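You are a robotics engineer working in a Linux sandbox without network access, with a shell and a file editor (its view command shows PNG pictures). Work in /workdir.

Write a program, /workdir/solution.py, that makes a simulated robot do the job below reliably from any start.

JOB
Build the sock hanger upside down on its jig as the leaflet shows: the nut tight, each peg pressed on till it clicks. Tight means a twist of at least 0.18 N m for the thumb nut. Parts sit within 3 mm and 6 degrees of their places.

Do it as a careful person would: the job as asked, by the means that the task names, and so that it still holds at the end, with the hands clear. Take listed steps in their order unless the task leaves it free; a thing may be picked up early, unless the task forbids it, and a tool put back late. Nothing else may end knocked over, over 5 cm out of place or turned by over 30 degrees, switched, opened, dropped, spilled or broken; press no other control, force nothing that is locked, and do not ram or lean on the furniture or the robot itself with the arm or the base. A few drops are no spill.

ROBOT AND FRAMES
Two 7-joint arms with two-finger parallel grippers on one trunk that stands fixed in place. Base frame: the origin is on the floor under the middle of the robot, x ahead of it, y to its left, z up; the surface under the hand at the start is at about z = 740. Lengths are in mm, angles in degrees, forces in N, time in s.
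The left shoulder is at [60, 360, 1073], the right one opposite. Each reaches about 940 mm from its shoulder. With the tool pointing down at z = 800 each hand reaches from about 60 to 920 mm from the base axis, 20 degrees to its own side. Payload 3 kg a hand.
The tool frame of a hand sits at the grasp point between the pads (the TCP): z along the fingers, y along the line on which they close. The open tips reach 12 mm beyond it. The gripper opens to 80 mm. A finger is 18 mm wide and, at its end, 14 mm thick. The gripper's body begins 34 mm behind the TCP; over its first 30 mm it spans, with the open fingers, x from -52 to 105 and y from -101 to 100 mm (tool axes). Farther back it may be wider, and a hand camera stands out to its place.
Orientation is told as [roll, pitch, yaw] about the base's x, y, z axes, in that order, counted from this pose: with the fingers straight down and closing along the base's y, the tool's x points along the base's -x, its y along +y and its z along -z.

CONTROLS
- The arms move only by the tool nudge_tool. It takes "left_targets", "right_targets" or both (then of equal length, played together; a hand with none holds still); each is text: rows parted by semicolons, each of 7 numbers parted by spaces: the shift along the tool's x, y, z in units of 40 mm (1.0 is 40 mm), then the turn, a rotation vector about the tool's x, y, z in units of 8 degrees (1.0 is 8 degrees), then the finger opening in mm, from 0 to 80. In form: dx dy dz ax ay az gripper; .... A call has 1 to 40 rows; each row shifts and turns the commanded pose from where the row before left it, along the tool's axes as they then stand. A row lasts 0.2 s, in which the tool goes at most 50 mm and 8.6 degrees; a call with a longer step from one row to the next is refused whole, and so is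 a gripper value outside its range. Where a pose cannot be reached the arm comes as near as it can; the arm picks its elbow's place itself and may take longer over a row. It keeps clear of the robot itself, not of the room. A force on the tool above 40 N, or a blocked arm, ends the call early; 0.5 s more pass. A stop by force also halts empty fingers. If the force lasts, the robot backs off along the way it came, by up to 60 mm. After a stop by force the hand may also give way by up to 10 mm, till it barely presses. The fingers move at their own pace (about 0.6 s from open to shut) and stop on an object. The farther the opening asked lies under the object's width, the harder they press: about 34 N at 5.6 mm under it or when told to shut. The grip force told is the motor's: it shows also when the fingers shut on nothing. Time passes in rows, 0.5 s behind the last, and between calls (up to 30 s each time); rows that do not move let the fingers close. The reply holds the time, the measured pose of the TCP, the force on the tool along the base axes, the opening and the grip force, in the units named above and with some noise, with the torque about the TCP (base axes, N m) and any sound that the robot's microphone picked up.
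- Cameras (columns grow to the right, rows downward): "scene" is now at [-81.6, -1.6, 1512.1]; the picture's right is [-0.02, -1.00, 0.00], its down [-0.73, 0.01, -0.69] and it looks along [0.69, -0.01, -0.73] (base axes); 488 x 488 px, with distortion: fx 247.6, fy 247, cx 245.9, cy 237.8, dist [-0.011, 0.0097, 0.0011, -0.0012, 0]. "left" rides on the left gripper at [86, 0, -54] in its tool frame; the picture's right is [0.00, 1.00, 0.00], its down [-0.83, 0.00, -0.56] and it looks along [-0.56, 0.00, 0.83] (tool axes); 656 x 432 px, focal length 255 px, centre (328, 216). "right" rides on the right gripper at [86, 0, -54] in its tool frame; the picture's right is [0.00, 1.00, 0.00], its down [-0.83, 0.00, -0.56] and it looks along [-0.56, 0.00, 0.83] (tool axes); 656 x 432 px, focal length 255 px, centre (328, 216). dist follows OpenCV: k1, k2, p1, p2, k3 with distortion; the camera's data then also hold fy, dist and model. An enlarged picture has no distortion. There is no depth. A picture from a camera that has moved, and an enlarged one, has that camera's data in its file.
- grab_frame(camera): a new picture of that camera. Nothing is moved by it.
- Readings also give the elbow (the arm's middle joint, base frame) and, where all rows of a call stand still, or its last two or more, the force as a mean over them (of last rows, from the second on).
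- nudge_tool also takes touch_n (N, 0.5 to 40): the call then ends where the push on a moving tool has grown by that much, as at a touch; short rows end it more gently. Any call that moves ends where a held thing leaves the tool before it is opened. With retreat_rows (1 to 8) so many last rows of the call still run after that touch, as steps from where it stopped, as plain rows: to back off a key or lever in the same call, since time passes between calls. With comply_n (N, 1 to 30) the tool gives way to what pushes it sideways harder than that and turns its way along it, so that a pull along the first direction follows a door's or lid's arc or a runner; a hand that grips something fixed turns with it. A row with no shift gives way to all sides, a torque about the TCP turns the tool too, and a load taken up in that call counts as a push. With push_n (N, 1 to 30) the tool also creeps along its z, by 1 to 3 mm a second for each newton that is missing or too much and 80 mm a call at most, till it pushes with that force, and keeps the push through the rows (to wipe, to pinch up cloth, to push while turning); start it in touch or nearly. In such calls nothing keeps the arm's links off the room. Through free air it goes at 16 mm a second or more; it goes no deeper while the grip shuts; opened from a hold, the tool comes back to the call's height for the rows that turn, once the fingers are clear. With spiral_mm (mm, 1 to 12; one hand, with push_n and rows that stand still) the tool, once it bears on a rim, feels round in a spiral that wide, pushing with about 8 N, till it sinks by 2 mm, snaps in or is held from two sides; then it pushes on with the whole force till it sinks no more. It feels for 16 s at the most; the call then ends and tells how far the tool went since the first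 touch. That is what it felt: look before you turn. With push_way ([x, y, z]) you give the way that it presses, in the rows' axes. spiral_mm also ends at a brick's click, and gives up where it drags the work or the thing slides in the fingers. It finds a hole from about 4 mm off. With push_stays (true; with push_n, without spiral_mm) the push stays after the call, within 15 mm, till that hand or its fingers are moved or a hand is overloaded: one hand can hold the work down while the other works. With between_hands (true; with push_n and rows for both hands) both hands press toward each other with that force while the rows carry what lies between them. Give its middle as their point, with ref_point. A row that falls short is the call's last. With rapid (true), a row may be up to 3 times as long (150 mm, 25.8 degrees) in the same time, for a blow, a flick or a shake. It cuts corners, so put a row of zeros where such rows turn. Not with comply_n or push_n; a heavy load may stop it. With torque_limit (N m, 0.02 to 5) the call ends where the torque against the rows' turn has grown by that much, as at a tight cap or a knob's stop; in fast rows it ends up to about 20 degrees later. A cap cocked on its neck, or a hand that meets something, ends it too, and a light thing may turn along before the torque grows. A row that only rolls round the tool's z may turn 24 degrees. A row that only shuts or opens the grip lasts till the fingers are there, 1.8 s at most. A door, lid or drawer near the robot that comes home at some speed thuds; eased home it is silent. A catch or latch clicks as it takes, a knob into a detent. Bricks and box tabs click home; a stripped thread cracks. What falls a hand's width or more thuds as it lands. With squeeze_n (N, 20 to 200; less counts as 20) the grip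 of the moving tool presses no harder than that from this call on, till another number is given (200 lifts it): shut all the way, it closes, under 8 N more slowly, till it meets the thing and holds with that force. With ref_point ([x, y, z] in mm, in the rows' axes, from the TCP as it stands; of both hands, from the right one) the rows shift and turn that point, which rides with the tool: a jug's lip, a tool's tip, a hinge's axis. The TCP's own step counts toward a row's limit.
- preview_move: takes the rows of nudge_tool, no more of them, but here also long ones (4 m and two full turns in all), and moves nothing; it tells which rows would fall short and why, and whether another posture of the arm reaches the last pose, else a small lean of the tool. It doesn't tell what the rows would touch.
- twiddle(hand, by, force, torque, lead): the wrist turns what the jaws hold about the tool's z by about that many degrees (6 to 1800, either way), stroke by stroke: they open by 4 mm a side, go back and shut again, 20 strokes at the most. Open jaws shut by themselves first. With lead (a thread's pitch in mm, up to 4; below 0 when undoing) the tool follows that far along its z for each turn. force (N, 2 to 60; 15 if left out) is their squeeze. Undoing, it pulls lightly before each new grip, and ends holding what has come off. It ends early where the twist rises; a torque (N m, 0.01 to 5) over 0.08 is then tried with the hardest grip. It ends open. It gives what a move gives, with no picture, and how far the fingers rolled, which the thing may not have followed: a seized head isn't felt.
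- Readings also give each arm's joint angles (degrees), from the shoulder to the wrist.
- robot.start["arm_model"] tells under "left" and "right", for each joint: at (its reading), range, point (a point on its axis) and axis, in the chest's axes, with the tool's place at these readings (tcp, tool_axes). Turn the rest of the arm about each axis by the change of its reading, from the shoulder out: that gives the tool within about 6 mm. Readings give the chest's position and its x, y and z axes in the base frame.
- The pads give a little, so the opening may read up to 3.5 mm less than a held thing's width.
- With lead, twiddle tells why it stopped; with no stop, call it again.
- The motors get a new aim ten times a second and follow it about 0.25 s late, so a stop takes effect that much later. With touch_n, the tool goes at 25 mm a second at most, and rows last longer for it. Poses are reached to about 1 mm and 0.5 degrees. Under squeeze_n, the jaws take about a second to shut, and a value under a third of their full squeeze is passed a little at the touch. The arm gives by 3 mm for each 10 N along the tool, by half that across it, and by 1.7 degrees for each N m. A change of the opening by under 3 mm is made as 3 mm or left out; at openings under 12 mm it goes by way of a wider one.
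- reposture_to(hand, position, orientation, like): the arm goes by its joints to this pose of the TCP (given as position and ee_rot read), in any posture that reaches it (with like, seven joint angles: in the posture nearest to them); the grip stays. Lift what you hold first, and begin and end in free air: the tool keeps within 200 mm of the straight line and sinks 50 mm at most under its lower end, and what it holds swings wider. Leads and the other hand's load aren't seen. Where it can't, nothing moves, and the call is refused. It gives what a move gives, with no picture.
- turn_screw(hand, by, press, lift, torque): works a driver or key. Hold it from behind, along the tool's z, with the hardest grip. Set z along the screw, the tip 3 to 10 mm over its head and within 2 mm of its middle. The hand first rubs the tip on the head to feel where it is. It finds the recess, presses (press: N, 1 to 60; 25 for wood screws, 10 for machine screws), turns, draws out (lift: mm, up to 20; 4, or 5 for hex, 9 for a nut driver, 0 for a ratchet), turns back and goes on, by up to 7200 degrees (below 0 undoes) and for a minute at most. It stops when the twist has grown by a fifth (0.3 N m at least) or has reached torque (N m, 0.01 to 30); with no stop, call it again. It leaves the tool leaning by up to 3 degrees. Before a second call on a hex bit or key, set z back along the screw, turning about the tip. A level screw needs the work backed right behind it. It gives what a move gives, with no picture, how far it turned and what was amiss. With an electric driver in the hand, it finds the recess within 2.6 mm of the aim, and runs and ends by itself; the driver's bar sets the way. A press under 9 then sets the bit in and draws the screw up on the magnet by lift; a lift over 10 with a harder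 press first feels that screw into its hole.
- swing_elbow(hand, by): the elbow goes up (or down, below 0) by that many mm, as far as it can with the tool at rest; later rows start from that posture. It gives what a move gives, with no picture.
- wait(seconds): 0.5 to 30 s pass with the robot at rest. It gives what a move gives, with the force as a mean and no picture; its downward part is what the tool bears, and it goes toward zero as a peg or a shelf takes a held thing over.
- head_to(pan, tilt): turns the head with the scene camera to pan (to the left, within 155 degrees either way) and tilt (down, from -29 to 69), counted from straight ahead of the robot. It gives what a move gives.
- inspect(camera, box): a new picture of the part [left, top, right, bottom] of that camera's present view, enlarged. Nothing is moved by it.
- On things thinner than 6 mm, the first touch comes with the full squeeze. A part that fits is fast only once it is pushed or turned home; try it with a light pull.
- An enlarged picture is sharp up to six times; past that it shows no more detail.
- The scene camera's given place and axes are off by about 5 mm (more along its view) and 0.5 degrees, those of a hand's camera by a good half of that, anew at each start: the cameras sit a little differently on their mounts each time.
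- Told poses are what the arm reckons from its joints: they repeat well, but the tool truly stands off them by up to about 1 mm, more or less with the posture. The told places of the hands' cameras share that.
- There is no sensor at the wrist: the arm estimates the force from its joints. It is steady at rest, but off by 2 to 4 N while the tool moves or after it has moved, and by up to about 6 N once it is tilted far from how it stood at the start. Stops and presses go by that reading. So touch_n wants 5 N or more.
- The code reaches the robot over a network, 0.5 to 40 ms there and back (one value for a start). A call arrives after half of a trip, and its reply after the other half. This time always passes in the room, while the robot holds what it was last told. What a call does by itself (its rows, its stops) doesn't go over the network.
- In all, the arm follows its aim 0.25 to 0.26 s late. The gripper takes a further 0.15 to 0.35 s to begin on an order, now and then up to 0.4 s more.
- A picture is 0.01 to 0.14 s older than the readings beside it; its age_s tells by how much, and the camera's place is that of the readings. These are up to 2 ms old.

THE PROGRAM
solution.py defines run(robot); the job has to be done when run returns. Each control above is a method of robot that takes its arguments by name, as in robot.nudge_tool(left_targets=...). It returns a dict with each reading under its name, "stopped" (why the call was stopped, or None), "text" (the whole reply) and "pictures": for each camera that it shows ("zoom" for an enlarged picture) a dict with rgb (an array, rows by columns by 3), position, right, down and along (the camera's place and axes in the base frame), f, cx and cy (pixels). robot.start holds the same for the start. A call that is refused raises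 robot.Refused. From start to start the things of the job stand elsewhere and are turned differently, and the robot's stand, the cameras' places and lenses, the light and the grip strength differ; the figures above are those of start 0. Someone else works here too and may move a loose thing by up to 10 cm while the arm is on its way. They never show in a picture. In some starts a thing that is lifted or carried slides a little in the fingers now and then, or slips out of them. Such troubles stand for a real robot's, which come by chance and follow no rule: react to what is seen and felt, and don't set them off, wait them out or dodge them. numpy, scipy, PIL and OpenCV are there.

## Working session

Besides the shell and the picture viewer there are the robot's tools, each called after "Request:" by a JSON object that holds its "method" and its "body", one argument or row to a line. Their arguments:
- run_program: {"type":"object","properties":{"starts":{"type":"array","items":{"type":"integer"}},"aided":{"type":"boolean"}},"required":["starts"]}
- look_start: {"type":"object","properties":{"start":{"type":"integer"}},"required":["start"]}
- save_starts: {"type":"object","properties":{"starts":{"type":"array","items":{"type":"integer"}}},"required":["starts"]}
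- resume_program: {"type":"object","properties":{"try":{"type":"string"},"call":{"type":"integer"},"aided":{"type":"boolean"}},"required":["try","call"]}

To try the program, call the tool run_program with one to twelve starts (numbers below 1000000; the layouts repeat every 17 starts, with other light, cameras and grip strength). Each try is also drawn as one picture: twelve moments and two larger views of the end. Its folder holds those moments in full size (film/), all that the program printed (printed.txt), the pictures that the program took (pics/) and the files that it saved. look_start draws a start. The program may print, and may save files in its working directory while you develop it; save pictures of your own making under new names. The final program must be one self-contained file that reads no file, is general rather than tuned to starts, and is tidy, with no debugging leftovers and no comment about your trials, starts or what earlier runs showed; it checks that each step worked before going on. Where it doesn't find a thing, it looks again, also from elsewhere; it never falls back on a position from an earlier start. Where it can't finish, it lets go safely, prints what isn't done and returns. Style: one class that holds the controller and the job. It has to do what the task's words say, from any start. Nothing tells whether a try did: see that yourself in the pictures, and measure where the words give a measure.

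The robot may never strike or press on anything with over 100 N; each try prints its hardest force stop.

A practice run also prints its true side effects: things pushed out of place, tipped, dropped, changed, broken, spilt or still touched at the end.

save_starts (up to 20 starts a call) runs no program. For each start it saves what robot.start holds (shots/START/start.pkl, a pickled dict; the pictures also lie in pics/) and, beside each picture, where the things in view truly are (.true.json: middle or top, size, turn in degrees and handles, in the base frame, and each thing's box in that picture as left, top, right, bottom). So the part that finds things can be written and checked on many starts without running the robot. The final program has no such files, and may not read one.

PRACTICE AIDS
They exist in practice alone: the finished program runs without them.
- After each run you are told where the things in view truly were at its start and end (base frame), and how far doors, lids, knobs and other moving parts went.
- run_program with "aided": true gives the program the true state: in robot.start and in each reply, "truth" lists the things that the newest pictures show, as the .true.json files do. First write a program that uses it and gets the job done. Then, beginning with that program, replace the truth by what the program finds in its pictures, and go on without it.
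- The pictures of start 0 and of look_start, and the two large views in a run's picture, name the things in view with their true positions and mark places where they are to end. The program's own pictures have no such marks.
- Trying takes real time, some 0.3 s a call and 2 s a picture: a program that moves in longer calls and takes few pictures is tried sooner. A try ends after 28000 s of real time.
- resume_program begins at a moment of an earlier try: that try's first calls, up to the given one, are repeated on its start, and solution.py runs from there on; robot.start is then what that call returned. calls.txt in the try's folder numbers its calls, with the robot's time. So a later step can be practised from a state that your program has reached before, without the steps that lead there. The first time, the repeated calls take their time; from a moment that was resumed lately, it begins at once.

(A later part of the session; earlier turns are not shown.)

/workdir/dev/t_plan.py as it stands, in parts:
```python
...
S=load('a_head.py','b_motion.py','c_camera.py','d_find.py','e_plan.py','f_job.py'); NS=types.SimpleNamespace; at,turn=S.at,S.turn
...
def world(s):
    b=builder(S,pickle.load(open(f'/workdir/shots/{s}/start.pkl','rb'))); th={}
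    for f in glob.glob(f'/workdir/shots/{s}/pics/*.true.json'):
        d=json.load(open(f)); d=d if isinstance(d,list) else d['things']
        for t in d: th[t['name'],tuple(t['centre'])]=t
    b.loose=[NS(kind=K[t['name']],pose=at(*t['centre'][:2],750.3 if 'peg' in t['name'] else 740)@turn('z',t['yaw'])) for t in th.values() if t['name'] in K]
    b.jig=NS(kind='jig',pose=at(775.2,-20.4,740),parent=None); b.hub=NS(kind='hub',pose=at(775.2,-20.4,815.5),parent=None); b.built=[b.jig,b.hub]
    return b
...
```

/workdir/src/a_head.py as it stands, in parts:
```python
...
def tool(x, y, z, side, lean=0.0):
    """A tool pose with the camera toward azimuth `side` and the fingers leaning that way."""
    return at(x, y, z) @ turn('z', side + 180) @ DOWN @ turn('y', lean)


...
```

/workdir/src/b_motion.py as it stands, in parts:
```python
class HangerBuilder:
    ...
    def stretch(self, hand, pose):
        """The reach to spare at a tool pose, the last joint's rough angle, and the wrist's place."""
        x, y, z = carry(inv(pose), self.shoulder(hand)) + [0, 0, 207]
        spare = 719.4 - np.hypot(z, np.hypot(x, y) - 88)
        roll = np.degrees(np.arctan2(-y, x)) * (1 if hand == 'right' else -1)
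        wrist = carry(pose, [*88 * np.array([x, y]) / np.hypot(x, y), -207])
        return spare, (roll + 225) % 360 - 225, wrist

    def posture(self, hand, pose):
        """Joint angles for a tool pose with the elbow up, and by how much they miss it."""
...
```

```bash
cd /workdir; cat src/e_plan.py src/f_job.py src/t_dev.py
```

```text
    # ---- choosing grasps

    @staticmethod
    def tip(lean):
        """How far the lowest corner of a leaning finger lies under the TCP."""
        return 12 * np.cos(np.radians(lean)) + 8.8 * np.sin(np.radians(abs(lean)))

    @staticmethod
    def symmetry(kind):
        return [turn('z', angle) for angle in range(0, 360, 360 if kind == 'arm' else 180 if kind in PEGS else 15)]

    @staticmethod
    def gap(boxes, points):
        """The least distance between points and boxes, up to 25 mm."""
        points = points[((points > boxes[:, 0].min(0) - 25) & (points < boxes[:, 1].max(0) + 25)).all(1)]
        outside = np.maximum(boxes[:, None, 0] - points, points - boxes[:, None, 1]).clip(0)
        return np.sqrt((outside ** 2).sum(2).min(initial=625))

    def obstacles(self, *apart):
        """Points on all things but the given ones, drawn out downward so that they stand for a way from above."""
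        points = np.vstack([self.cloud(thing) for thing in self.built + self.loose
                            if not any(thing is other for other in apart)])
        points = np.vstack([points - [0, 0, depth] for depth in (0, 12, 28, 48)])
        return points[np.unique(points[:, :3] // 2 @ [1e6, 1e3, 1], return_index=True)[1]]

    def effort(self, hand, pose, opening, obstacles):
        """A cost that grows as a tool pose nears the arm's limits or the things round it; endless past them."""
        spare, roll, wrist = self.stretch(hand, pose)
        boxes = hand_boxes(opening)
        if spare < 1.5 or not -200 < roll < 113 or carry(pose, self.corners(boxes[:6]))[:, 2].min() < TABLE + 3:
            return np.inf
        room = min(self.gap(boxes, carry(inv(pose), obstacles)), norm(obstacles - wrist, axis=1).min() - 75)
        return np.inf if room < 1.8 else 14 / room + 8 / spare + max(0, roll - 95) / 12

    def grasps(self, thing):
        """Ways to hold a thing: a cost, the tool's pose in the thing's frame, and the width."""
        kind, leans = thing.kind, (0, 10, 20, 27, 33, 38, 42, 46)
        if slant(thing.pose) > 45:
            ways = self.lying_grasps(thing)
        elif kind == 'arm':
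            ways = [(abs(lean) / 20 + (x + 22) / 25, tool(x, 0, self.tip(lean) + 2, side, lean), 16)
                    for x, side, lean in product((-22, -12, 0, 16), (0, 180), (-12, *leans[:6]))]
        elif kind in PEGS:
            ways = [(lean / 15 + (z - 52) / 8, tool(0, 0, z, 0, lean), 11.4)
                    for z, lean in product((52, 57), (0, 8, 15, 19, 26, 33, 40, 43))]
        else:
            floor, width = (3.8, 20) if kind == 'disc' else (1.5, 29)
            ways = [(lean / 20, tool(0, 0, floor + self.tip(lean), 0, lean), width) for lean in leans]
        own = self.shapes[kind].edges[:, :3]
        return [way for way in ways if self.gap(hand_boxes(0)[:6], carry(inv(way[1]), own)) > 2]

    def lying_grasps(self, thing):
        """Leaning grasps on a thing that has fallen over, from which a turn of the hand stands it up."""
        kind, pose = thing.kind, thing.pose
        side, floor = np.degrees(np.arctan2(pose[1, 2], pose[0, 2])), self.cloud(thing)[:, 2].min()
        on_edge = abs(pose[2, 0]) > 0.7
        places = [(6, 29)] if kind == 'nut' else [(z, 11.4 if on_edge else 20.6 - 0.208 * (z - 7)) for z in (24, 33, 42)]
        ways = []
        for (height, width), way, lean in product(places, (0, 180), (-25, -18, 35, 42, 48)):
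            x, y, z = carry(pose, [0, 0, height])
            grasp = tool(x, y, max(z, floor + self.tip(lean) + 1.2), side + way, lean)
            ways.append((abs(lean) / 40, inv(pose) @ grasp, width))
        return ways

    def plan(self, things, goals, *apart):
        """The best way to bring one of the things into one of the goal poses, or None."""
        options, ends = [], {}
        for thing in things:
            obstacles, upright = self.obstacles(thing, *apart), slant(thing.pose) <= 45
            turns = self.symmetry(thing.kind)
            for hand, (number, (cost, grasp, width)) in product(HANDS, enumerate(self.grasps(thing))):
                if (hand, number) not in ends or not upright:
                    ends[hand, number] = min(((self.effort(hand, goal @ twist @ grasp, width + 9, obstacles), goal @ twist)
                                              for goal in goals for twist in turns), key=lambda end: end[0])
                give, goal = ends[hand, number]
                for twist, (play, extra) in product(turns if upright else turns[:1], ((11, 0), (6, 1.5))):
                    if give < np.inf:
                        take = self.effort(hand, thing.pose @ twist @ grasp, width + play, obstacles)
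                        options.append(SimpleNamespace(
                            cost=cost + extra + take + give + 0.5 * (hand in self.parked), hand=hand, thing=thing,
                            grasp=twist @ grasp, goal=goal @ inv(twist), width=width, opening=width + play))
        for option in sorted(options, key=lambda option: option.cost)[:40]:
            if option.cost < np.inf and all(self.posture(option.hand, pose @ option.grasp)[1] < 0.5
                                            for pose in (option.thing.pose, option.goal)):
                return option
        return None

    def free_places(self, thing):
        """Upright poses for a thing on bare table beside the jig, the nearest first."""
        obstacles = self.obstacles(thing)[:, :2]
        room = 25 + norm(self.shapes[thing.kind].box[1, :2])
        spots = [carry(self.jig.pose, [x, y * side, 0])
                 for x, y, side in product((-130, -90, -30, 30), (90, 130, 190, 250, 310), (1, -1))]
        spots = [spot for spot in spots if norm(obstacles - spot[:2], axis=1).min() > room]
        spots.sort(key=lambda spot: norm(spot[:2] - thing.pose[:2, 3]) + 2 * (spot[0] - self.jig.pose[0, 3]))
        yaws = range(0, 360 // len(self.symmetry(thing.kind)), 45)
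        return [at(*spot[:2], TABLE) @ turn('z', yaw) for spot in spots for yaw in yaws]

    def plan_detour(self, thing, seats):
        """A way to set a thing down, upright, where it can be taken to one of its seats."""
        for place in self.free_places(thing):
            first = self.plan([thing], [place])
            if first and self.plan([SimpleNamespace(kind=thing.kind, pose=first.goal)], seats, thing):
                return first
        return None

    # ---- handling one part

    def measure(self, hand, form, pose, leeway, search, apart=()):
        """Fit a shape in a new close view, with the fingers, their load and the built parts in the way."""
        screens = self.placed(thing for thing in self.built if not any(thing is other for other in apart))
        if self.held and form is not self.shapes[self.held.kind]:
            screens.append((self.shapes[self.held.kind], self.tcp(hand) @ self.held.in_hand))
        whole = self.view(hand)
        seen = self.visible(whole, form, pose, whole.fingers + screens)
        if len(seen) < 10:
            return pose, 0.0
        view = self.photo(hand, carry(pose, seen[:, :3]))
        return self.fit([view], form, pose, leeway, search, view.fingers + screens)

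    def pick(self, plan):
        """Look at the thing once more from close by, take it and lift it."""
        hand, thing = plan.hand, plan.thing
        self.travel(hand, self.within_reach(hand, at(z=45) @ thing.pose @ plan.grasp), plan.opening)
        view = self.photo(hand, self.cloud(thing), least=0.3)
        screens = view.fingers + self.placed(other for other in self.built + self.loose if other is not thing)
        pose, share = self.fit_lying(view, thing.kind, thing.pose, 5, screens)
        if share < 0.45:
            raise RuntimeError('the %s is not where it was seen' % self.title(thing.kind))
        thing.pose = pose
        grasp = pose @ plan.grasp
        self.move(hand, at(z=16) @ grasp, pace=10)
        for force in (7, 9):
            if self.tcp(hand)[2, 3] - grasp[2, 3] > 1.5:
                self.move(hand, grasp, pace=4, touch_n=force)
        if self.tcp(hand)[2, 3] - grasp[2, 3] > 3:
            raise RuntimeError('the hand met something on its way to the %s' % self.title(thing.kind))
        width = self.grip(hand, 0)
        if not -4 < width - plan.width < 2.5:
            raise RuntimeError('the fingers did not get hold of the %s' % self.title(thing.kind))
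        thing.in_hand, thing.width, thing.hand = inv(self.tcp(hand)) @ pose, width, hand
        thing.in_hand[1, 3] = inv(plan.grasp)[1, 3]
        self.forget(thing)
        self.held = thing
        self.move(hand, self.within_reach(hand, at(z=16) @ self.tcp(hand)), pace=5)

    def check_hold(self):
        """Measure how the held part sits in the fingers."""
        thing = self.held
        hand, form = thing.hand, self.shapes[thing.kind]
        tcp = self.tcp(hand)
        view = self.photo(hand, carry(tcp @ thing.in_hand, form.edges[:, :3]), least=0.3)
        best = (0.0, None)
        for swing in (0, 8, -8, 18, -18, 30, -30):
            pose, share = self.fit([view], form, tcp @ turn('y', swing) @ thing.in_hand, (3, 3, 3, 4, 4, 4), 5, view.fingers)
            best = max(best, (share - 0.03 * bool(swing), pose), key=lambda option: option[0])
            if best[0] > 0.7:
                break
        if best[0] < 0.35:
            raise RuntimeError('the %s sits badly in the fingers' % self.title(thing.kind))
        thing.in_hand = inv(tcp) @ best[1]

    def group(self, base):
        """A built part with those that sit close on it, and their common shape in its frame."""
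        members = [base] + [thing for thing in self.built if thing.parent is base and thing.kind != 'arm']
        edges, planes = [], []
        for thing in members:
            form, pose = self.shapes[thing.kind], inv(base.pose) @ thing.pose
            vectors = (form.edges[:, :12].reshape(-1, 4, 3) @ pose[:3, :3].T).reshape(-1, 12)
            edges.append(np.c_[vectors[:, :3] + pose[:3, 3], vectors[:, 3:], form.edges[:, 12]])
            planes += [faces @ inv(pose) for faces in form.planes]
        return members, SimpleNamespace(edges=np.vstack(edges), planes=planes)

    def relocate(self, thing, pose):
        for child in self.built:
            if child.parent is thing:
                self.relocate(child, pose @ inv(thing.pose) @ child.pose)
        thing.pose = pose

    def locate(self, hand, base):
        """Measure anew a built part that another one is to go on."""
        members, form = self.group(base)
        pose, share = self.measure(hand, form, base.pose, (2, 2, 0.7, 0.2, 0.2, 1.5), 4, members)
        if share < 0.35:
            raise RuntimeError('the %s on the jig could not be measured' % base.kind)
        self.relocate(base, pose)

    def viewpoint(self, hand, goal, base, seat):
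        """A tool pose near the goal from which the camera sees the seat past the fingers and their load."""
        members, form = self.group(base)
        near = norm(carry(inv(seat) @ base.pose, form.edges[:, :3]) - self.hole(self.held.kind), axis=1) < 32
        form.edges = form.edges[near][::3]
        screens = self.placed(thing for thing in self.built if not any(thing is other for other in members))
        load, obstacles = self.shapes[self.held.kind], self.obstacles()
        heading = turn('z', np.degrees(np.arctan2(goal[1, 0], goal[0, 0])))
        best = (-np.inf, None)
        for back, aside, height in product((0, 25, 50, 90), (0, 35, -35), (22, 45, 75)):
            above = at(z=ENTRY[self.held.kind] + height) @ goal
            pose = self.within_reach(hand, at(*carry(heading, [-back, aside, 0])) @ above)
            halfway = at(*(pose - above)[:3, 3] / 2) @ above
            if (back or aside) and min(min(self.gap(hand_boxes(self.held.width), carry(inv(step), obstacles)),
                                           self.gap(load.box[None], carry(inv(step @ self.held.in_hand), obstacles)))
                                       for step in (pose, halfway)) < 9:
                continue
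            view = self.view(hand, pose=pose)
            seen = self.visible(view, form, base.pose, view.fingers + screens + [(load, pose @ self.held.in_hand)])
            score = np.log(len(seen) + 1) - norm((pose - goal)[:3, 3]) / 150
            best = max(best, (score, pose), key=lambda option: option[0])
        return best[1]

    @staticmethod
    def hole(kind):
        return np.array([-50.0 if kind == 'arm' else 0.0, 0.0, 0.0])

    def lower(self, hand, goal, entry, forces=(6, 9, 12)):
        """Bring the tool straight down on a goal, feeling for contact; return how far it stays above."""
        level = max(self.tcp(hand)[2, 3] - goal[2, 3], entry + 14)
        self.move(hand, self.within_reach(hand, at(z=level) @ goal), at(z=entry + 14) @ goal, pace=20)
        self.move(hand, at(z=entry + 3) @ goal, pace=3)
        for force in forces:
            self.move(hand, at(z=-1.5) @ goal, pace=2, touch_n=force)
            if self.tcp(hand)[2, 3] - goal[2, 3] < 1.5:
                break
        return self.tcp(hand)[2, 3] - goal[2, 3]

    def press(self, hand, goal):
        """Press a peg till it clicks; tell whether it did."""
        self.sounds = []
        for force in (26, 35):
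            self.move(hand, at(z=-30) @ goal, pace=1.6, touch_n=force)
            if any('snap' in sound or 'click' in sound for sound in self.sounds):
                return True
        return False

    def release(self, hand, lift):
        """Let go of the held part and rise clear of it."""
        thing, self.held = self.held, None
        self.grip(hand, thing.width + 10)
        self.move(hand, at(z=10) @ self.tcp(hand), pace=5)
        self.move(hand, self.within_reach(hand, at(z=lift - 10) @ self.tcp(hand)), pace=20)
        return thing

    def set_down(self, place):
        """Stand the held part on the table."""
        hand = self.held.hand
        self.travel(hand, self.within_reach(hand, at(z=30) @ place @ inv(self.held.in_hand)))
        self.check_hold()
        if self.lower(hand, place @ inv(self.held.in_hand), 0) > 4:
            raise RuntimeError('something lies where the %s was to be set down' % self.title(self.held.kind))
        thing = self.release(hand, 60)
        thing.pose = place
        self.loose.append(thing)

    def install(self, base, seat):
        """Put the held part on its seat, which is given in the frame of the part that carries it."""
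        hand, kind = self.held.hand, self.held.kind
        view = self.viewpoint(hand, base.pose @ seat @ inv(self.held.in_hand), base, base.pose @ seat)
        self.travel(hand, view)
        for _ in range(3):
            self.check_hold()
            self.locate(hand, base)
            goal = base.pose @ seat @ inv(self.held.in_hand)
            if kind in ('disc', 'nut'):
                facing = np.degrees(np.arctan2(view[1, 1], view[0, 1]) - np.arctan2(goal[1, 1], goal[0, 1]))
                goal = base.pose @ seat @ turn('z', facing) @ inv(self.held.in_hand)
            if self.effort(hand, goal, self.held.width + 9, self.obstacles()) == np.inf:
                raise RuntimeError('the %s cannot be brought to its seat as it is held' % self.title(kind))
            if kind in PEGS:
                home = self.lower(hand, goal, ENTRY[kind], (6,)) < ENTRY[kind] + 3 and self.press(hand, goal)
            else:
                home = self.lower(hand, goal, ENTRY[kind]) < 2.5
            if home:
                break
            above = at(z=view[2, 3] - self.tcp(hand)[2, 3]) @ self.tcp(hand)
            self.move(hand, at(z=12) @ self.tcp(hand), self.within_reach(hand, above), view, pace=10, rest=2)
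        else:
            raise RuntimeError('the %s did not go home' % self.title(kind))
        thing = self.release(hand, view[2, 3] - goal[2, 3])
        self.move(hand, view, pace=20, rest=2)
        self.locate(hand, base)
        thing.pose, share = self.measure(hand, self.shapes[kind], base.pose @ seat, (2, 2, 2, 2, 2, 3), 4)
        error = inv(base.pose @ seat) @ thing.pose
        shift = norm(carry(error, self.shapes[kind].middle) - self.shapes[kind].middle)
        if share < 0.35 or shift > 2.6 or slant(error) > 4.5 or (kind not in ('disc', 'nut') and norm(spin(error)) > 5):
            self.loose.append(thing)
            raise RuntimeError('the %s does not sit right' % self.title(kind))
        thing.pose, thing.parent = base.pose @ seat, base
        self.built.append(thing)

    def fit_part(self, kind, seats):
        """Bring a loose part of a kind onto one of the free seats, given as (carrier, pose on it)."""
        for _ in range(4):
            if not any(thing.kind == kind for thing in self.loose):
                self.search(kind)
            things = [thing for thing in self.loose if thing.kind == kind]
            for number, (base, seat) in enumerate(seats):
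                plan = self.plan([thing for thing in things if slant(thing.pose) <= 45], [base.pose @ seat])
                if plan:
                    self.target = plan.thing
                    self.pick(plan)
                    self.install(base, inv(base.pose) @ plan.goal if False else seat @ inv(base.pose @ seat) @ plan.goal)
                    return seats.pop(number)
            for thing in things:
                plan = self.plan_detour(thing, [base.pose @ seat for base, seat in seats])
                if plan:
                    self.target = thing
                    self.pick(plan)
                    self.set_down(plan.goal)
                    break
            else:
                break
        raise RuntimeError('no way was found to take the %s' % self.title(kind))

    def recover(self):
        """After a mishap: free the hand, and look again where things may have changed."""
        for hand in set(HANDS) - self.parked:
            x, y = self.tcp(hand)[:2, 3]
            if self.held:
                thing = self.held
                self.move(hand, self.safe(hand, self.tcp(hand)), pace=15)
                thing.pose = self.tcp(hand) @ thing.in_hand
                self.set_down(self.place_for_held())
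            else:
                if self.opening[hand] == 0:
                    self.grip(hand, self.state[hand + '_grip_width'] + 10)
                self.survey(x, y)

    def place_for_held(self):
        thing, obstacles = self.held, self.obstacles()
        for place, twist in product(self.free_places(thing), self.symmetry(thing.kind)):
            if self.effort(thing.hand, place @ twist @ inv(thing.in_hand), thing.width + 10, obstacles) < 6:
                return place @ twist
        raise RuntimeError('there is no place to set the %s down' % self.title(thing.kind))

    def attempt(self, step, *arguments):
        """Do a step, putting things right and trying again when it goes wrong."""
        for count in range(8):
            try:
                if count:
                    self.recover()
                return step(*arguments)
            except (RuntimeError, self.robot.Refused) as trouble:
                reason = str(trouble)
                print('Trouble:', reason)
        raise RuntimeError(reason)

    def fill(self, kind, seats):
        self.search(kind)
        while seats:
            self.attempt(self.fit_part, kind, seats)

    # ---- the job

    def tighten(self):
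        """Run the nut down its thread till the twist shows it tight, then set the hub in the jig's middle."""
        nut = next(thing for thing in self.built if thing.kind == 'nut')
        hand = max(HANDS, key=lambda side: self.stretch(side, nut.pose @ tool(0, 0, 10, 180))[0])
        seat = self.hub.pose @ at(z=22)
        self.travel(hand, self.within_reach(hand, seat @ tool(0, 0, 70, 180)), 42)
        for _ in range(6):
            members, form = self.group(self.hub)
            nut.pose, share = self.measure(hand, self.shapes['nut'], nut.pose, (2, 2, 3, 0.5, 0.5, 1), 5, [nut])
            self.locate(hand, self.hub)
            height = (inv(self.hub.pose) @ nut.pose)[2, 3] - 22
            if self.twist and height < 1:
                break
            grasp = self.hub.pose @ tool(0, 0, 22 + max(height, 0) * 0.6 + 11.5, 180)
            self.lower(hand, at(z=1.5) @ grasp, 10)
            self.twist = 0
            for _ in range(4):
                self.state = self.robot.twiddle(hand=hand, by=1200, force=15, torque=TORQUE, lead=PITCH)
                self.twist += 'torque asked' in (self.state['stopped'] or '')
                if self.twist == 2:
                    break
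            self.opening[hand] = 44
            self.move(hand, self.jig.pose @ at(z=self.tcp(hand)[2, 3] - TABLE) @ tool(0, 0, 0, 180), pace=2, rest=1)
            self.grip(hand, 0)
            self.grip(hand, 42)
            self.move(hand, self.within_reach(hand, seat @ tool(0, 0, 70, 180)), pace=15, rest=2)
            nut.pose = seat
        else:
            raise RuntimeError('the nut did not come tight')

    def build(self):
        for hand in HANDS:
            self.park(hand) if hand not in self.parked else None
        for hand in HANDS:
            if not self.calibrate(hand):
                print('calibration failed', hand)
        self.find_jig()
        hub = self.hub
        self.fill('arm', [(hub, turn('z', angle) @ at(69)) for angle in (0, 270, 90, 180)])
        self.fill('disc', [(hub, at(z=10))])
        self.fill('nut', [(hub, at(z=22 + THREAD))])
        self.twist = 0
        self.attempt(self.tighten)
        arms = sorted((thing for thing in self.built if thing.kind == 'arm'), key=lambda arm: -arm.pose[:2, 3] @ (2, 1))
        self.fill('red', [(hub, at(z=36.5) @ turn('z', 90))])
        self.fill('yellow', [(arm, at(5, 0, 10.5)) for arm in arms])
        self.fill('blue', [(arm, at(49, 0, 10.5)) for arm in arms])
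        for hand in HANDS:
            self.park(hand) if hand not in self.parked else None


def run(robot):
    HangerBuilder(robot).build()


class Recorder:
    def __init__(s, robot):
        s.r = robot; s.start = robot.start; s.Refused = robot.Refused; s.log = []; s.truth = None
    def __getattr__(s, name):
        def call(**kw):
            try: r = getattr(s.r, name)(**kw)
            except s.Refused as e:
                s.log.append((name, kw, str(e))); raise
            lite = dict(r); lite['pictures'] = {k: {a: b for a, b in p.items() if a != 'rgb'} for k, p in r.get('pictures', {}).items()}
            s.log.append((name, kw, lite))
            return r
        return call


def instrument(b, rec, out):
    import time
    def note(*a): out.append('[%d] ' % len(rec.log) + ' '.join(str(x) for x in a))
    def fmt(M): return '%s%s' % (M[:3, 3].round(1).tolist(), spin(M).round(1).tolist())
    def wrap(name, after):
        f = getattr(b, name)
        def g(*a, **k):
            try: r = f(*a, **k)
            except RuntimeError as e:
                if name in ('move', 'pick', 'install', 'fit_part'): note('!!', name, e)
                raise
            after(r, *a, **k); return r
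        setattr(b, name, g)
    def mv(r, hand, *poses, **k):
        S = b.state
        note('  move', hand[0], S['t'], S[hand + '_position'], (b.tcp(hand) - poses[-1])[:3, 3].round(1).tolist() if poses else '', k.get('touch_n', ''), 'STOP' if S['stopped'] else '', 'F', S[hand + '_force'], 'w', S[hand + '_grip_width'], S.get('heard', ''), 'q', np.round(S[hand + '_joint angles']).astype(int).tolist())
    wrap('move', mv)
    last = {}
    def ft(r, views, form, pose, *a, **k): last['fit'] = '%s %.2f' % (fmt(inv(pose) @ r[0]), r[1])
    wrap('fit', ft)
    wrap('measure', lambda r, *a, **k: note(' measure', last['fit']))
    wrap('check_hold', lambda r: note(' hold', last['fit']))
    wrap('pick', lambda r, p: note(' picked', last['fit']))
    wrap('calibrate', lambda r, h: note('cal', h, last['fit']))
    wrap('locate', lambda r, h, base: note(' locate', base.kind, fmt(base.pose)))
    wrap('lower', lambda r, *a: note(' lower %.1f' % r))
    wrap('press', lambda r, h, g: note(' press', r, (b.tcp(h) - g)[:3, 3].round(1).tolist()))
    wrap('survey', lambda r, x, y: note('survey', round(x), round(y), ['%s %d %d %d y%d s%d q%.2f' % (t.kind, *t.pose[:3, 3], np.degrees(np.arctan2(t.pose[1, 0], t.pose[0, 0])), slant(t.pose), t.quality) for t in b.loose]))
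    def pl(p, *a):
        if p: note('PLAN', p.thing.kind, p.hand, 'cost %.1f' % p.cost, p.thing.pose[:3, 3].round().tolist(), '->', p.goal[:3, 3].round().tolist(), 'grasp', p.grasp[:3, 3].round().tolist(), 'lean %.0f' % (180 - slant(p.grasp)), 'open', p.opening)
    wrap('plan', pl)
    return note


def run(robot):
    import pickle, traceback
    rec = Recorder(robot); out = []
    b = HangerBuilder(rec); instrument(b, rec, out)
    try: b.build()
    except Exception: print(traceback.format_exc()[-500:])
    finally:
        pickle.dump(dict(start=robot.start, log=rec.log), open('log.pkl', 'wb')); open('trace.txt', 'w').write('\n'.join(out) + '\n')
```

```bash
cd /workdir; cat dev/h.py dev/t_plan.py; ls runs; ls shots/0 shots/0/pics; cat shots/0/pics/000_scene.true.json | head -c 3000
```

```text
import sys,glob,pickle,types,time; sys.path.insert(0,'/workdir'); sys.path.insert(0,'/workdir/dev')
import numpy as np, cv2
from vis import sheet
def load(*files):
    src=''.join(open('/workdir/src/'+f).read() for f in files); m=types.ModuleType('sol'); exec(compile(src,'sol','exec'),m.__dict__); open('/tmp/sol.py','w').write(src); return m
def builder(S,start): return S.HangerBuilder(types.SimpleNamespace(start=start))
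def overlay(b,v,items,S=1,col=(255,0,255),screens=()):
    im=cv2.resize(np.clip(v.image,0,255).astype(np.uint8),None,fx=S,fy=S,interpolation=cv2.INTER_CUBIC)
    for form,pose in items:
        e=b.visible(v,form,pose,screens)
        for u in b.project(v,e[:,:3]@pose[:3,:3].T+pose[:3,3]):
            cv2.circle(im,tuple(np.round(((u+.5)*S-.5)*8).astype(int)),5,col,-1,cv2.LINE_AA,3)
    return im
from h import *
import json
S=load('a_head.py','b_motion.py','c_camera.py','d_find.py','e_plan.py','f_job.py'); NS=types.SimpleNamespace; at,turn=S.at,S.turn
K={'hanger arm':'arm','clamp disc':'disc','thumb nut':'nut','red hanger peg':'red','yellow hanger peg':'yellow','blue hanger peg':'blue'}
def world(s):
    b=builder(S,pickle.load(open(f'/workdir/shots/{s}/start.pkl','rb'))); th={}
    for f in glob.glob(f'/workdir/shots/{s}/pics/*.true.json'):
        d=json.load(open(f)); d=d if isinstance(d,list) else d['things']
        for t in d: th[t['name'],tuple(t['centre'])]=t
    b.loose=[NS(kind=K[t['name']],pose=at(*t['centre'][:2],750.3 if 'peg' in t['name'] else 740)@turn('z',t['yaw'])) for t in th.values() if t['name'] in K]
    b.jig=NS(kind='jig',pose=at(775.2,-20.4,740),parent=None); b.hub=NS(kind='hub',pose=at(775.2,-20.4,815.5),parent=None); b.built=[b.jig,b.hub]
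    return b
if __name__=='__main__':
  for s in sys.argv[1:]:
    b=world(s); out=[]; t0=time.time()
    def pick(p):
        b.forget(p.thing); b.held=p.thing; out.append('%s%s%d/%.0f:%.0f'%(p.thing.kind[0],p.hand[0].upper(),round(180-S.slant(p.grasp)),p.grasp[0 if p.thing.kind=='arm' else 2,3],p.cost))
    def install(base,seat): t=b.held; b.held=None; t.pose=base.pose@seat; t.parent=base; b.built.append(t)
    def set_down(pl): t=b.held; b.held=None; t.pose=pl; b.loose.append(t); out.append('RELAY')
    b.pick=pick; b.install=install; b.set_down=set_down; b.park=lambda h:None; b.calibrate=lambda h:True; b.find_jig=lambda:None; b.search=lambda k:None
    b.tighten=lambda:setattr(b.built[-1],'pose',b.hub.pose@at(z=22)); b.attempt=lambda f,*a:f(*a)
    try: b.build()
    except RuntimeError as e: out.append(str(e))
    print(s,'%.0fs'%(time.time()-t0),*out,flush=True)
002_start0
003_start0
004_start0
006_start0
007_start0
008_start0
009_start0
010_start0
011_start0
012_start0
013_start0
014_start0
015_start1
015_start10
015_start14
015_start2
015_start5
015_start6
015_start7
015_start9
shots/0:
pics
start.pkl

shots/0/pics:
000_left.json
000_left.png
000_left.true.json
000_right.json
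000_right.png
000_right.true.json
000_scene.json
000_scene.png
000_scene.true.json
{"time_s": 0.0, "things": [{"name": "hanger arm", "centre": [607.0, 252.0, 749.0], "size": [122.0, 16.0, 18.0], "yaw": -80.0, "tilt": 0, "foot_top_z": [740.0, 758.0], "box": [164, 239, 195, 249]}, {"name": "hanger arm", "centre": [699.0, 127.0, 749.0], "size": [122.0, 16.0, 18.0], "yaw": -76.0, "tilt": 0, "foot_top_z": [740.0, 758.0], "box": [197, 223, 225, 232]}, {"name": "hanger arm", "centre": [746.0, 263.0, 749.0], "size": [122.0, 16.0, 18.0], "yaw": -90.0, "tilt": 0, "foot_top_z": [740.0, 758.0], "box": [168, 219, 195, 224]}, {"name": "hanger arm", "centre": [803.0, 126.0, 749.0], "size": [122.0, 16.0, 18.0], "yaw": -82.0, "tilt": 0, "foot_top_z": [740.0, 758.0], "box": [200, 210, 216, 216]}, {"name": "clamp disc", "centre": [881.0, 286.0, 746.0], "size": [53.0, 53.0, 12.0], "yaw": -101.0, "tilt": 0, "foot_top_z": [740.0, 752.0], "box": [176, 199, 187, 206]}, {"name": "yellow hanger peg", "centre": [765.0, -262.0, 779.0], "size": [18.0, 13.0, 58.0], "yaw": -117.0, "tilt": 0, "foot_top_z": [750.0, 808.0], "box": [295, 205, 300, 216]}, {"name": "blue hanger peg", "centre": [777.0, -335.0, 779.0], "size": [18.0, 13.0, 58.0], "yaw": -117.0, "tilt": 0, "foot_top_z": [750.0, 808.0], "box": [311, 202, 315, 214]}, {"name": "yellow hanger peg", "centre": [724.0, -342.0, 779.0], "size": [18.0, 13.0, 58.0], "yaw": -117.0, "tilt": 0, "foot_top_z": [750.0, 808.0], "box": [314, 211, 319, 222]}, {"name": "blue hanger peg", "centre": [805.0, -282.0, 779.0], "size": [18.0, 13.0, 58.0], "yaw": -117.0, "tilt": 0, "foot_top_z": [750.0, 808.0], "box": [299, 199, 302, 211]}, {"name": "yellow hanger peg", "centre": [750.0, -389.0, 779.0], "size": [18.0, 13.0, 58.0], "yaw": -117.0, "tilt": 0, "foot_top_z": [750.0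, 808.0], "box": [323, 206, 329, 216]}, {"name": "blue hanger peg", "centre": [752.0, -288.0, 779.0], "size": [18.0, 13.0, 58.0], "yaw": -117.0, "tilt": 0, "foot_top_z": [750.0, 808.0], "box": [301, 206, 306, 218]}, {"name": "yellow hanger peg", "centre": [791.0, -308.0, 779.0], "size": [18.0, 13.0, 58.0], "yaw": -117.0, "tilt": 0, "foot_top_z": [750.0, 808.0], "box": [305, 201, 309, 212]}, {"name": "blue hanger peg", "centre": [711.0, -369.0, 779.0], "size": [18.0, 13.0, 58.0], "yaw": -117.0, "tilt": 0, "foot_top_z": [750.0, 808.0], "box": [320, 212, 326, 224]}, {"name": "thumb nut", "centre": [895.0, 129.0, 746.0], "size": [29.0, 29.0, 12.0], "yaw": -77.0, "tilt": 0, "foot_top_z": [740.0, 752.0], "box": [210, 197, 216, 202]}, {"name": "red hanger peg", "centre": [738.0, -315.0, 779.0], "size": [18.0, 13.0, 58.0], "yaw": -117.0, "tilt": 0, "foot_top_z": [750.0, 808.0], "box": [307, 208, 313, 220]}, {"name": "hanger hub", "centre": [775.0, -20.0, 806.0], "size": [58.0, 58.0, 110.0], "yaw": -90.0, "tilt": 0, "foot_top_z": [751.0, 861.0], "box": [238, 195, 251, 213]}]}
```

View /workdir/start0/pics/000_scene.png

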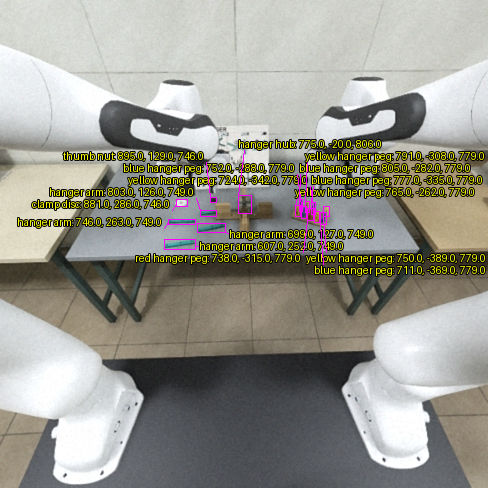

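```bash
cd /workdir/dev; export OMP_NUM_THREADS=1; cat > /tmp/q.py <<'E'
import sys; sys.path.insert(0,'/workdir/dev')
from t_plan import *
b=world(0)
print(b.arms['right']['range'], b.arms['left']['range'])
for hand in ('right','left'):
  for side in (90,270):
    for lean in (-19,-10,0,8,15,19,26,33,40):
        p=S.tool(775,-20+74,826+57,side,lean); sp,roll,w=b.stretch(hand,p); q,m=b.posture(hand,p)
        print(hand,side,lean,round(sp),round(roll),q.round().astype(int),round(m,1))
E
python3 /tmp/q.py; grep -n "" ../runs/014_start0/printed.txt | head -60
```

```text
[[-164.0, 164.0], [-99.0, 99.0], [-164.0, 164.0], [6.0, 174.0], [-164.0, 164.0], [-33.0, 179.0], [-209.0, 119.0]] [[-164.0, 164.0], [-99.0, 99.0], [-164.0, 164.0], [6.0, 174.0], [-164.0, 164.0], [-33.0, 179.0], [-209.0, 119.0]]
right 90 -19 -56 122 [ 48  79 -53  30  35  85 115] 46.4
right 90 -10 -38 122 [ 44  76 -42  30  32  82 115] 31.8
right 90 0 -19 120 [ 37  74 -25  30  24  77 115] 16.2
right 90 8 -5 118 [ 31  73  -8  30  15  73 115] 4.6
right 90 15 6 116 [ 24  67   9  42   6  65 114] 0.0
right 90 19 12 115 [ 22  65  11  48   8  60 112] 0.0
right 90 26 21 112 [ 20  62  12  54  17  54 106] 0.0
right 90 33 29 109 [ 16  61  16  59  22  50 100] 0.0
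right 90 40 35 105 [12 61 21 62 26 47 94] 0.0
right 270 -19 12 -65 [ 21  65  12  48   7  60 -67] 0.0
right 270 -10 -2 -62 [ 25  73   9  30   0  72 -62] 1.8
right 270 0 -19 -60 [ 30  72   0  30   0  76 -60] 16.0
right 270 8 -34 -59 [ 34  72  -7  30   0  79 -59] 28.2
right 270 15 -48 -58 [ 37  73 -13  30   0  81 -58] 39.4
right 270 19 -56 -58 [ 39  73 -17  30   0  83 -58] 45.9
right 270 26 -71 -58 [ 42  74 -23  30   0  86 -58] 57.4
right 270 33 -86 -58 [ 45  75 -28  30   0  88 -58] 69.0
right 270 40 -100 -58 [ 48  77 -34  30   0  91 -58] 80.5
left 90 -19 53 -72 [ 13  52  11  71  12  52 -78] 0.0
left 90 -10 43 -69 [ 17  53   7  67   5  57 -71] 0.0
left 90 0 29 -67 [ 23  56  -1  60   1  64 -67] 0.0
left 90 8 17 -65 [ 27  60  -4  52  -4  72 -64] 0.0
left 90 15 6 -64 [ 30  66  -8  41  -6  80 -62] 0.0
left 90 19 -1 -64 [ 33  73 -17  30   0  86 -64] 0.9
left 90 26 -13 -63 [ 36  74 -24  30   0  89 -63] 10.5
left 90 33 -25 -63 [ 39  75 -30  30   0  91 -63] 20.3
left 90 40 -37 -63 [ 42  77 -36  30   0  93 -63] 30.1
left 270 -19 -1 116 [ 35  73 -23  30   5  87 115] 0.8
left 270 -10 14 115 [ 33  62 -15  50   4  74 114] 0.0
left 270 0 29 113 [ 23  56   1  60  -1  64 113] 0.0
left 270 8 40 111 [ 17  53   7  65   2  58 110] 0.0
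left 270 15 49 109 [ 14  52  10  69   8  54 106] 0.0
left 270 19 53 108 [ 13  52  11  71  12  52 102] 0.0
left 270 26 60 105 [ 8 51 15 74 17 49 97] 0.0
left 270 33 65 102 [ 5 52 19 75 23 47 91] 0.0
left 270 40 69 99 [ 1 53 22 76 30 47 84] 0.0
1:go r t 371.0 [774.4, -23.3, 974.7] [-0.1 -1.1  0.4]  F [0.1, 0.8, 1.2] w 45.2 0.1 {}
2:transit [8, 26, -5, 92, 3, 62, -61] [-4, 26, 9, 92, -5, 62, -56] e0.0 sag -5 r t 373.2 [737.6, -313.6, 1007.5] [-0.4  1.4  0.1]  F [0.7, 1.6, 2.0] w 45.2 0.1 {}
3:go r t 374.5 [737.8, -315.2, 847.9] [-0.2 -0.2  0.5]  F [0.3, 0.2, 2.0] w 22.2 0.0 {}
4:go r t 375.4 [738.1, -314.7, 832.1] [ 0.1  0.3 -0.3]  F [-0.2, 0.6, 2.6] w 22.2 0.1 {}
5:go r t 377.0 [737.7, -315.0, 806.9] [-0.3  0.  -0.5]  F [0.2, 2.0, 0.6] w 22.2 0.2 {}
6:still r t 378.1 [737.9, -315.1, 807.8]   F [0.8, 0.8, 3.2] w 11.6 34.2 {}
7:go r t 379.5 [737.9, -315.3, 827.0] [-0.1 -0.3 -0.4]  F [0.3, -0.5, 1.1] w 11.6 34.1 {}
8:go r t 381.0 [738.1, -314.5, 1007.3] [ 0.1  0.5 -0.1]  F [-0.2, 0.1, -0.1] w 11.6 34.1 {}
9:transit [25, 60, 0, 31, 0, 89, -65] [26, 60, -1, 32, 1, 88, -65] e2.1 sag -4 r t 384.4 [773.0, -22.4, 1025.6] [-2.2 -0.2 -2.4]  F [0.3, -0.3, 2.4] w 11.6 34.4 {}
10:go r t 385.8 [776.7, -21.9, 933.8] [1.5 0.3 0.8]  F [-0.3, 0.3, 0.6] w 11.6 34.0 {}
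11:[('red', [777.0, -22.0, 905.0], -89.0, 1), ('han', [775.0, -22.0, 806.0], -89.0, 0)]
12:go r t 387.0 [775.4, -21.7, 921.6] [0.2 0.5 0.6]  F [0.8, -0.8, 3.6] w 11.6 34.0 {}
13:still r t 390.6 [775.8, -21.3, 909.5]   F [-4.3, -1.8, 29.6] w 11.6 34.0 {'heard': 'snap'}
14:  PUSH dz [ 0.6  0.9 -8.5] None
15:still r t 391.7 [775.9, -21.3, 909.5]   F [-4.3, -1.8, 29.6] w 11.6 33.9 {}
16:[('red', [776.0, -21.0, 881.0], -89.0, 1), ('han', [775.0, -22.0, 806.0], -89.0, 0)]
17:still r t 393.5 [775.8, -21.0, 909.6]   F [0.2, -0.6, 2.3] w 23.6 0.3 {}
18:go r t 394.4 [775.9, -22.1, 921.1] [  0.1  -1.1 -18.5]  F [0.0, 1.4, 0.6] w 23.6 0.1 {}
19:[('red', [775.0, -21.0, 881.0], -89.0, 0), ('han', [775.0, -21.0, 806.0], -89.0, 0)]
20:go r t 395.8 [773.9, -22.4, 1028.3] [-1.3 -0.2  0.3]  F [0.1, -0.5, 0.9] w 23.6 0.0 {}
21:transit [0, 23, 2, 96, -1, 61, -61] [8, 24, -7, 96, 3, 61, -64] e0.0 sag -5 r t 398.6 [725.1, -341.7, 1007.0] [ 1.1  0.3 -0.4]  F [1.4, 1.1, 2.5] w 23.6 0.0 {}
22:go r t 399.9 [723.6, -342.6, 848.2] [-0.4 -0.6  0.8]  F [0.2, 0.0, 1.9] w 23.6 0.0 {}
23:go r t 401.0 [724.5, -341.7, 831.8] [ 0.5  0.3 -0.6]  F [0.3, -0.1, 2.0] w 23.6 0.1 {}
24:go r t 402.6 [724.5, -342.5, 807.9] [ 0.5 -0.5  0.5]  F [0.3, 2.1, 3.6] w 23.6 0.2 {}
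25:still r t 403.5 [723.8, -342.7, 807.2]   F [-0.1, -0.2, 2.1] w 11.6 34.2 {}
26:go r t 405.1 [723.7, -342.3, 827.5] [-0.3 -0.3  0.1]  F [-0.2, 0.7, 0.1] w 11.6 34.5 {}
27:go r t 406.4 [724.8, -341.9, 1006.6] [ 0.8  0.1 -0.8]  F [-0.2, 1.2, 1.2] w 11.6 33.7 {}
28:transit [29, 36, -1, 76, 1, 67, 27] [35, 37, -10, 76, 7, 68, 24] e0.0 sag -1 r t 409.9 [703.3, -20.6, 1001.1] [0.1 0.2 0.6]  F [-0.1, -0.6, 1.2] w 11.6 34.0 {}
29:go r t 411.2 [703.5, -21.5, 905.4] [ 0.3 -0.7 -0.1]  F [-0.8, -0.2, 2.1] w 11.6 34.6 {}
30:[('yel', [704.0, -22.0, 878.0], -180.0, 1), ('red', [775.0, -21.0, 881.0], -89.0, 0), ('han', [775.0, -21.0, 806.0], -89.0, 0)]
31:go r t 412.4 [703.3, -21.4, 893.8] [ 0.1 -0.6  0.3]  F [-1.0, 0.6, 2.1] w 11.6 34.4 {}
32:still r t 419.0 [701.2, -22.4, 882.5]  stopped in row 15 (right hand): it sank and bears again, or is held fr F [-1.4, 0.8, 4.6] w 11.6 33.8 {'the right tool went since the first touch': [-2.3, -1.2, -8.1], 'heard': 'snap'}
33:  PUSH dz [-2.00281769 -1.55423637 -8.        ] stopped in row 15 (right hand): it sank and bears again, or is held from two sides; the commanded pose is now the measured one
34:still r t 420.2 [701.2, -22.3, 882.5]   F [-0.9, 1.0, 3.7] w 11.6 34.1 {}
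35:[('yel', [701.0, -22.0, 855.0], -179.0, 2), ('red', [775.0, -21.0, 881.0], -90.0, 0), ('han', [775.0, -22.0, 806.0], -90.0, 0)]
36:still r t 421.2 [701.2, -22.3, 882.5]   F [-0.8, 1.2, 3.2] w 23.6 0.0 {}
37:go r t 421.9 [701.0, -22.7, 912.0] [-0.2 -0.4 -0.5]  F [-0.6, 0.5, 3.1] w 23.6 0.1 {}
38:[('yel', [701.0, -22.0, 855.0], -179.0, 2), ('red', [775.0, -22.0, 881.0], -90.0, 0), ('han', [775.0, -22.0, 806.0], -90.0, 0)]
39:go r t 423.0 [703.4, -20.9, 1001.6] [ 0.2 -0.1  1.1]  F [0.6, 1.9, 1.5] w 23.6 0.1 {}
40:transit [18, 43, -9, 64, -9, 86, -51] [16, 43, -6, 64, -10, 86, -51] e0.0 sag 1 r t 425.9 [766.3, -261.5, 1007.1] [ 1.3  0.5 -0.3]  F [0.1, 1.1, 1.6] w 23.6 0.0 {}
41:go r t 427.3 [765.6, -261.7, 847.6] [0.6 0.3 0.2]  F [0.3, -0.1, 1.1] w 23.6 0.1 {}
42:go r t 428.2 [764.6, -262.9, 831.9] [-0.4 -0.9 -0.5]  F [0.0, 0.9, 2.3] w 23.6 0.1 {}
43:go r t 429.7 [764.7, -261.7, 807.3] [-0.3  0.3 -0.1]  F [-1.4, -0.8, 3.0] w 23.6 0.0 {}
44:still r t 430.9 [764.7, -261.7, 807.1]   F [0.4, -0.7, 3.0] w 11.6 33.8 {}
45:go r t 432.4 [764.9, -261.7, 827.2] [-0.1  0.3 -0.2]  F [0.4, 0.3, 0.8] w 11.6 33.9 {}
46:go r t 434.0 [765.3, -261.7, 1007.4] [0.3 0.3 0. ]  F [-0.6, 0.8, 0.7] w 11.6 33.9 {}
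47:transit [28, 65, -9, 31, 0, 66, -155] [22, 68, 11, 27, -19, 69, -152] e0.9 sag 2 r t 438.1 [848.8, -20.7, 1000.1] [-0.4 -0.1 -0.4]  F [-1.7, -0.5, 1.8] w 11.6 33.9 {}
48:go r t 439.6 [850.7, -21.2, 905.3] [ 1.5 -0.6 -0.2]  F [0.9, 0.7, 2.7] w 11.6 33.8 {}
49:[('yel', [851.0, -21.0, 878.0], 1.0, 1), ('yel', [701.0, -22.0, 855.0], -179.0, 2), ('red', [775.0, -22.0, 881.0], -90.0, 0), ('han', [775.0, -22.0, 806.0], -90.0, 0)]
50:go r t 440.8 [849.0, -21.0, 893.4] [-0.2 -0.4 -0.1]  F [0.7, -0.3, 5.3] w 11.6 33.8 {}
51:still r t 444.3 [851.2, -19.7, 882.6]   F [-6.2, -0.3, 29.4] w 11.6 33.9 {'heard': 'snap'}
52:  PUSH dz [ 2.00281769  0.85423637 -7.9       ] None
53:still r t 445.5 [851.2, -19.6, 882.6]   F [-6.1, -0.1, 29.4] w 11.6 34.0 {}
54:[('yel', [850.0, -20.0, 855.0], 1.0, 2), ('red', [776.0, -21.0, 881.0], -90.0, 1), ('han', [775.0, -21.0, 806.0], -90.0, 0)]
55:still r t 447.5 [851.3, -19.5, 882.8]   F [0.4, 0.3, 2.7] w 23.6 0.1 {}
56:go r t 448.3 [849.7, -20.6, 890.9] [ -1.6  -1.1 -21.9]  F [0.4, 0.2, 3.7] w 23.6 0.0 {}
57:[('yel', [850.0, -20.0, 855.0], 1.0, 3), ('red', [776.0, -21.0, 881.0], -90.0, 0), ('han', [775.0, -21.0, 806.0], -90.0, 0)]
58:go r t 449.5 [847.9, -20.3, 1000.8] [-1.3  0.3  0.3]  F [1.6, -0.2, 1.2] w 23.6 0.0 {}
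59:transit [8, 34, -8, 79, -10, 75, -60] [11, 34, -13, 80, -7, 74, -60] e0.0 sag -0 r t 454.1 [748.4, -388.9, 1006.2] [-1.6  0.1 -1.2]  F [0.6, 0.3, 1.1] w 23.6 0.0 {}
60:go r t 455.4 [749.9, -388.8, 847.3] [-0.1  0.2 -0.1]  F [-0.2, -0.3, 3.0] w 23.6 0.1 {}
```

```bash
cd /workdir/dev; export OMP_NUM_THREADS=1; sed -i 's/-200 < roll < 113/-200 < roll < 117/' ../src/e_plan.py; (python3 t_plan.py 0 1 2 3 4 5 6 7 8 > /tmp/a.txt &  python3 t_plan.py 9 10 11 12 13 14 15 16 > /tmp/b.txt; wait); cat /tmp/a.txt /tmp/b.txt
```

```text
0 5s aL20/-22:8 aR38/-22:6 aL0/-22:4 aL10/-22:7 dL20/18:5 nL33/16:5 rR0/57:4 yR19/57:8 yR15/57:8 yR0/57:3 yR0/57:3 bR40/52:6 bR40/52:7 bR0/52:2 bR0/52:1
1 5s aL20/-22:8 aL20/-22:12 aL0/-22:6 aL0/-22:2 dL20/18:5 nL33/16:4 rR0/57:4 yR19/57:8 yR15/57:8 yR0/57:3 yR0/57:3 bR40/52:6 bR33/52:6 bR0/52:2 bR0/52:1
2 5s aL20/-22:8 aR12/16:8 aL0/-22:3 aL0/-22:2 dL10/17:5 nL46/16:6 rR0/57:4 yR19/57:8 yR15/57:8 yR0/57:3 yR0/57:3 bR40/52:6 bR33/52:6 bR0/52:2 bR19/52:3
3 14s aL20/-22:8 aL20/-22:10 aL0/-22:3 aL0/-22:2 dL20/18:5 no way was found to take the nut
4 4s aL20/-22:8 aR0/-22:2 aL0/-22:3 aL0/-22:5 dL46/18:6 nL27/16:5 rR0/57:4 yR19/57:8 yR15/57:8 yR0/57:3 yR0/57:3 bR40/52:6 bR33/52:6 bR0/52:2 bR0/52:1
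5 4s aL20/-22:8 aL20/-22:10 aL0/-22:3 aL0/-22:3 dL20/18:5 nL42/16:6 rR0/57:4 yR19/57:8 yR15/57:8 yR0/57:4 yR0/57:3 bR40/52:6 bR33/52:6 bR0/52:2 bR0/52:1
6 4s aL20/-22:8 aL20/-22:10 aL0/-22:4 aL0/-22:3 dL20/18:5 nL27/16:5 rR0/57:4 yR19/57:8 yR15/57:8 yR0/57:4 yR0/57:4 bR40/57:6 bR40/52:8 bR0/52:2 bR43/52:5
7 22s aL20/-22:9 aR33/-22:5 aL0/-22:5 aL27/-22:3 RELAY aL0/-22:2 dL33/19:5 no way was found to take the nut
8 5s aL20/-22:8 aR12/-22:4 aL0/-22:4 aL0/-22:2 dL10/17:5 nL20/16:3 rR0/57:4 yR19/57:8 yL0/57:4 yR0/57:3 yR0/57:3 bR40/52:6 bL0/52:2 bR0/52:1 bR0/52:1
9 25s aL20/-22:8 aR12/-22:3 aL0/-22:3 aL0/-22:2 dL38/19:5 no way was found to take the nut
10 5s aL20/-22:8 aR12/-22:3 aL0/-22:4 aL0/-22:2 dL33/19:5 nL27/16:4 rR0/57:4 yR19/57:8 yR15/57:8 yR0/57:4 yR0/57:4 bR40/52:6 bR33/52:7 bR0/52:2 bR0/52:1
11 5s aL20/-22:8 aR38/-22:5 aL0/-22:2 aL0/-22:2 dL27/18:5 nL27/16:4 rR0/57:4 yR19/57:8 yR15/57:8 yR0/57:3 yR0/57:3 bR40/52:6 bR33/52:6 bR0/52:2 bR0/52:1
12 5s aL20/-22:8 aL20/-22:10 aL0/-22:4 aL0/-22:2 dL20/18:5 nL33/16:4 rR0/57:4 yR19/57:8 yR15/57:8 yR0/57:4 yR0/57:3 bR40/52:6 bR33/52:6 bR0/52:2 bR0/52:1
13 18s aL20/-22:8 aR12/16:7 aL0/-22:3 aL0/-22:3 dL20/18:5 no way was found to take the nut
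14 4s aL20/-22:8 aL20/-22:10 aL0/-22:3 aL0/-22:2 dL20/18:5 nL33/16:4 rR0/57:4 yR19/57:8 yR15/57:8 yR0/57:4 yR26/57:6 bR40/52:6 bR33/52:6 bR0/52:2 bR8/52:2
15 5s aR10/-22:6 aL20/-22:10 aL0/-22:3 aL0/-22:2 dL27/18:5 nL27/16:4 rR0/57:4 yR19/57:8 yR15/57:8 yR0/57:3 yR0/57:3 bR40/52:6 bR33/52:6 bR0/52:2 bR26/52:3
16 5s aR12/-22:5 aL20/-22:10 aL0/-22:3 aL0/-22:2 dL46/18:7 nL20/16:3 rR0/57:4 yR19/57:8 yR15/57:8 yR0/57:3 yR0/57:3 bR40/52:6 bR33/52:6 bR0/52:2 bR0/52:1
```

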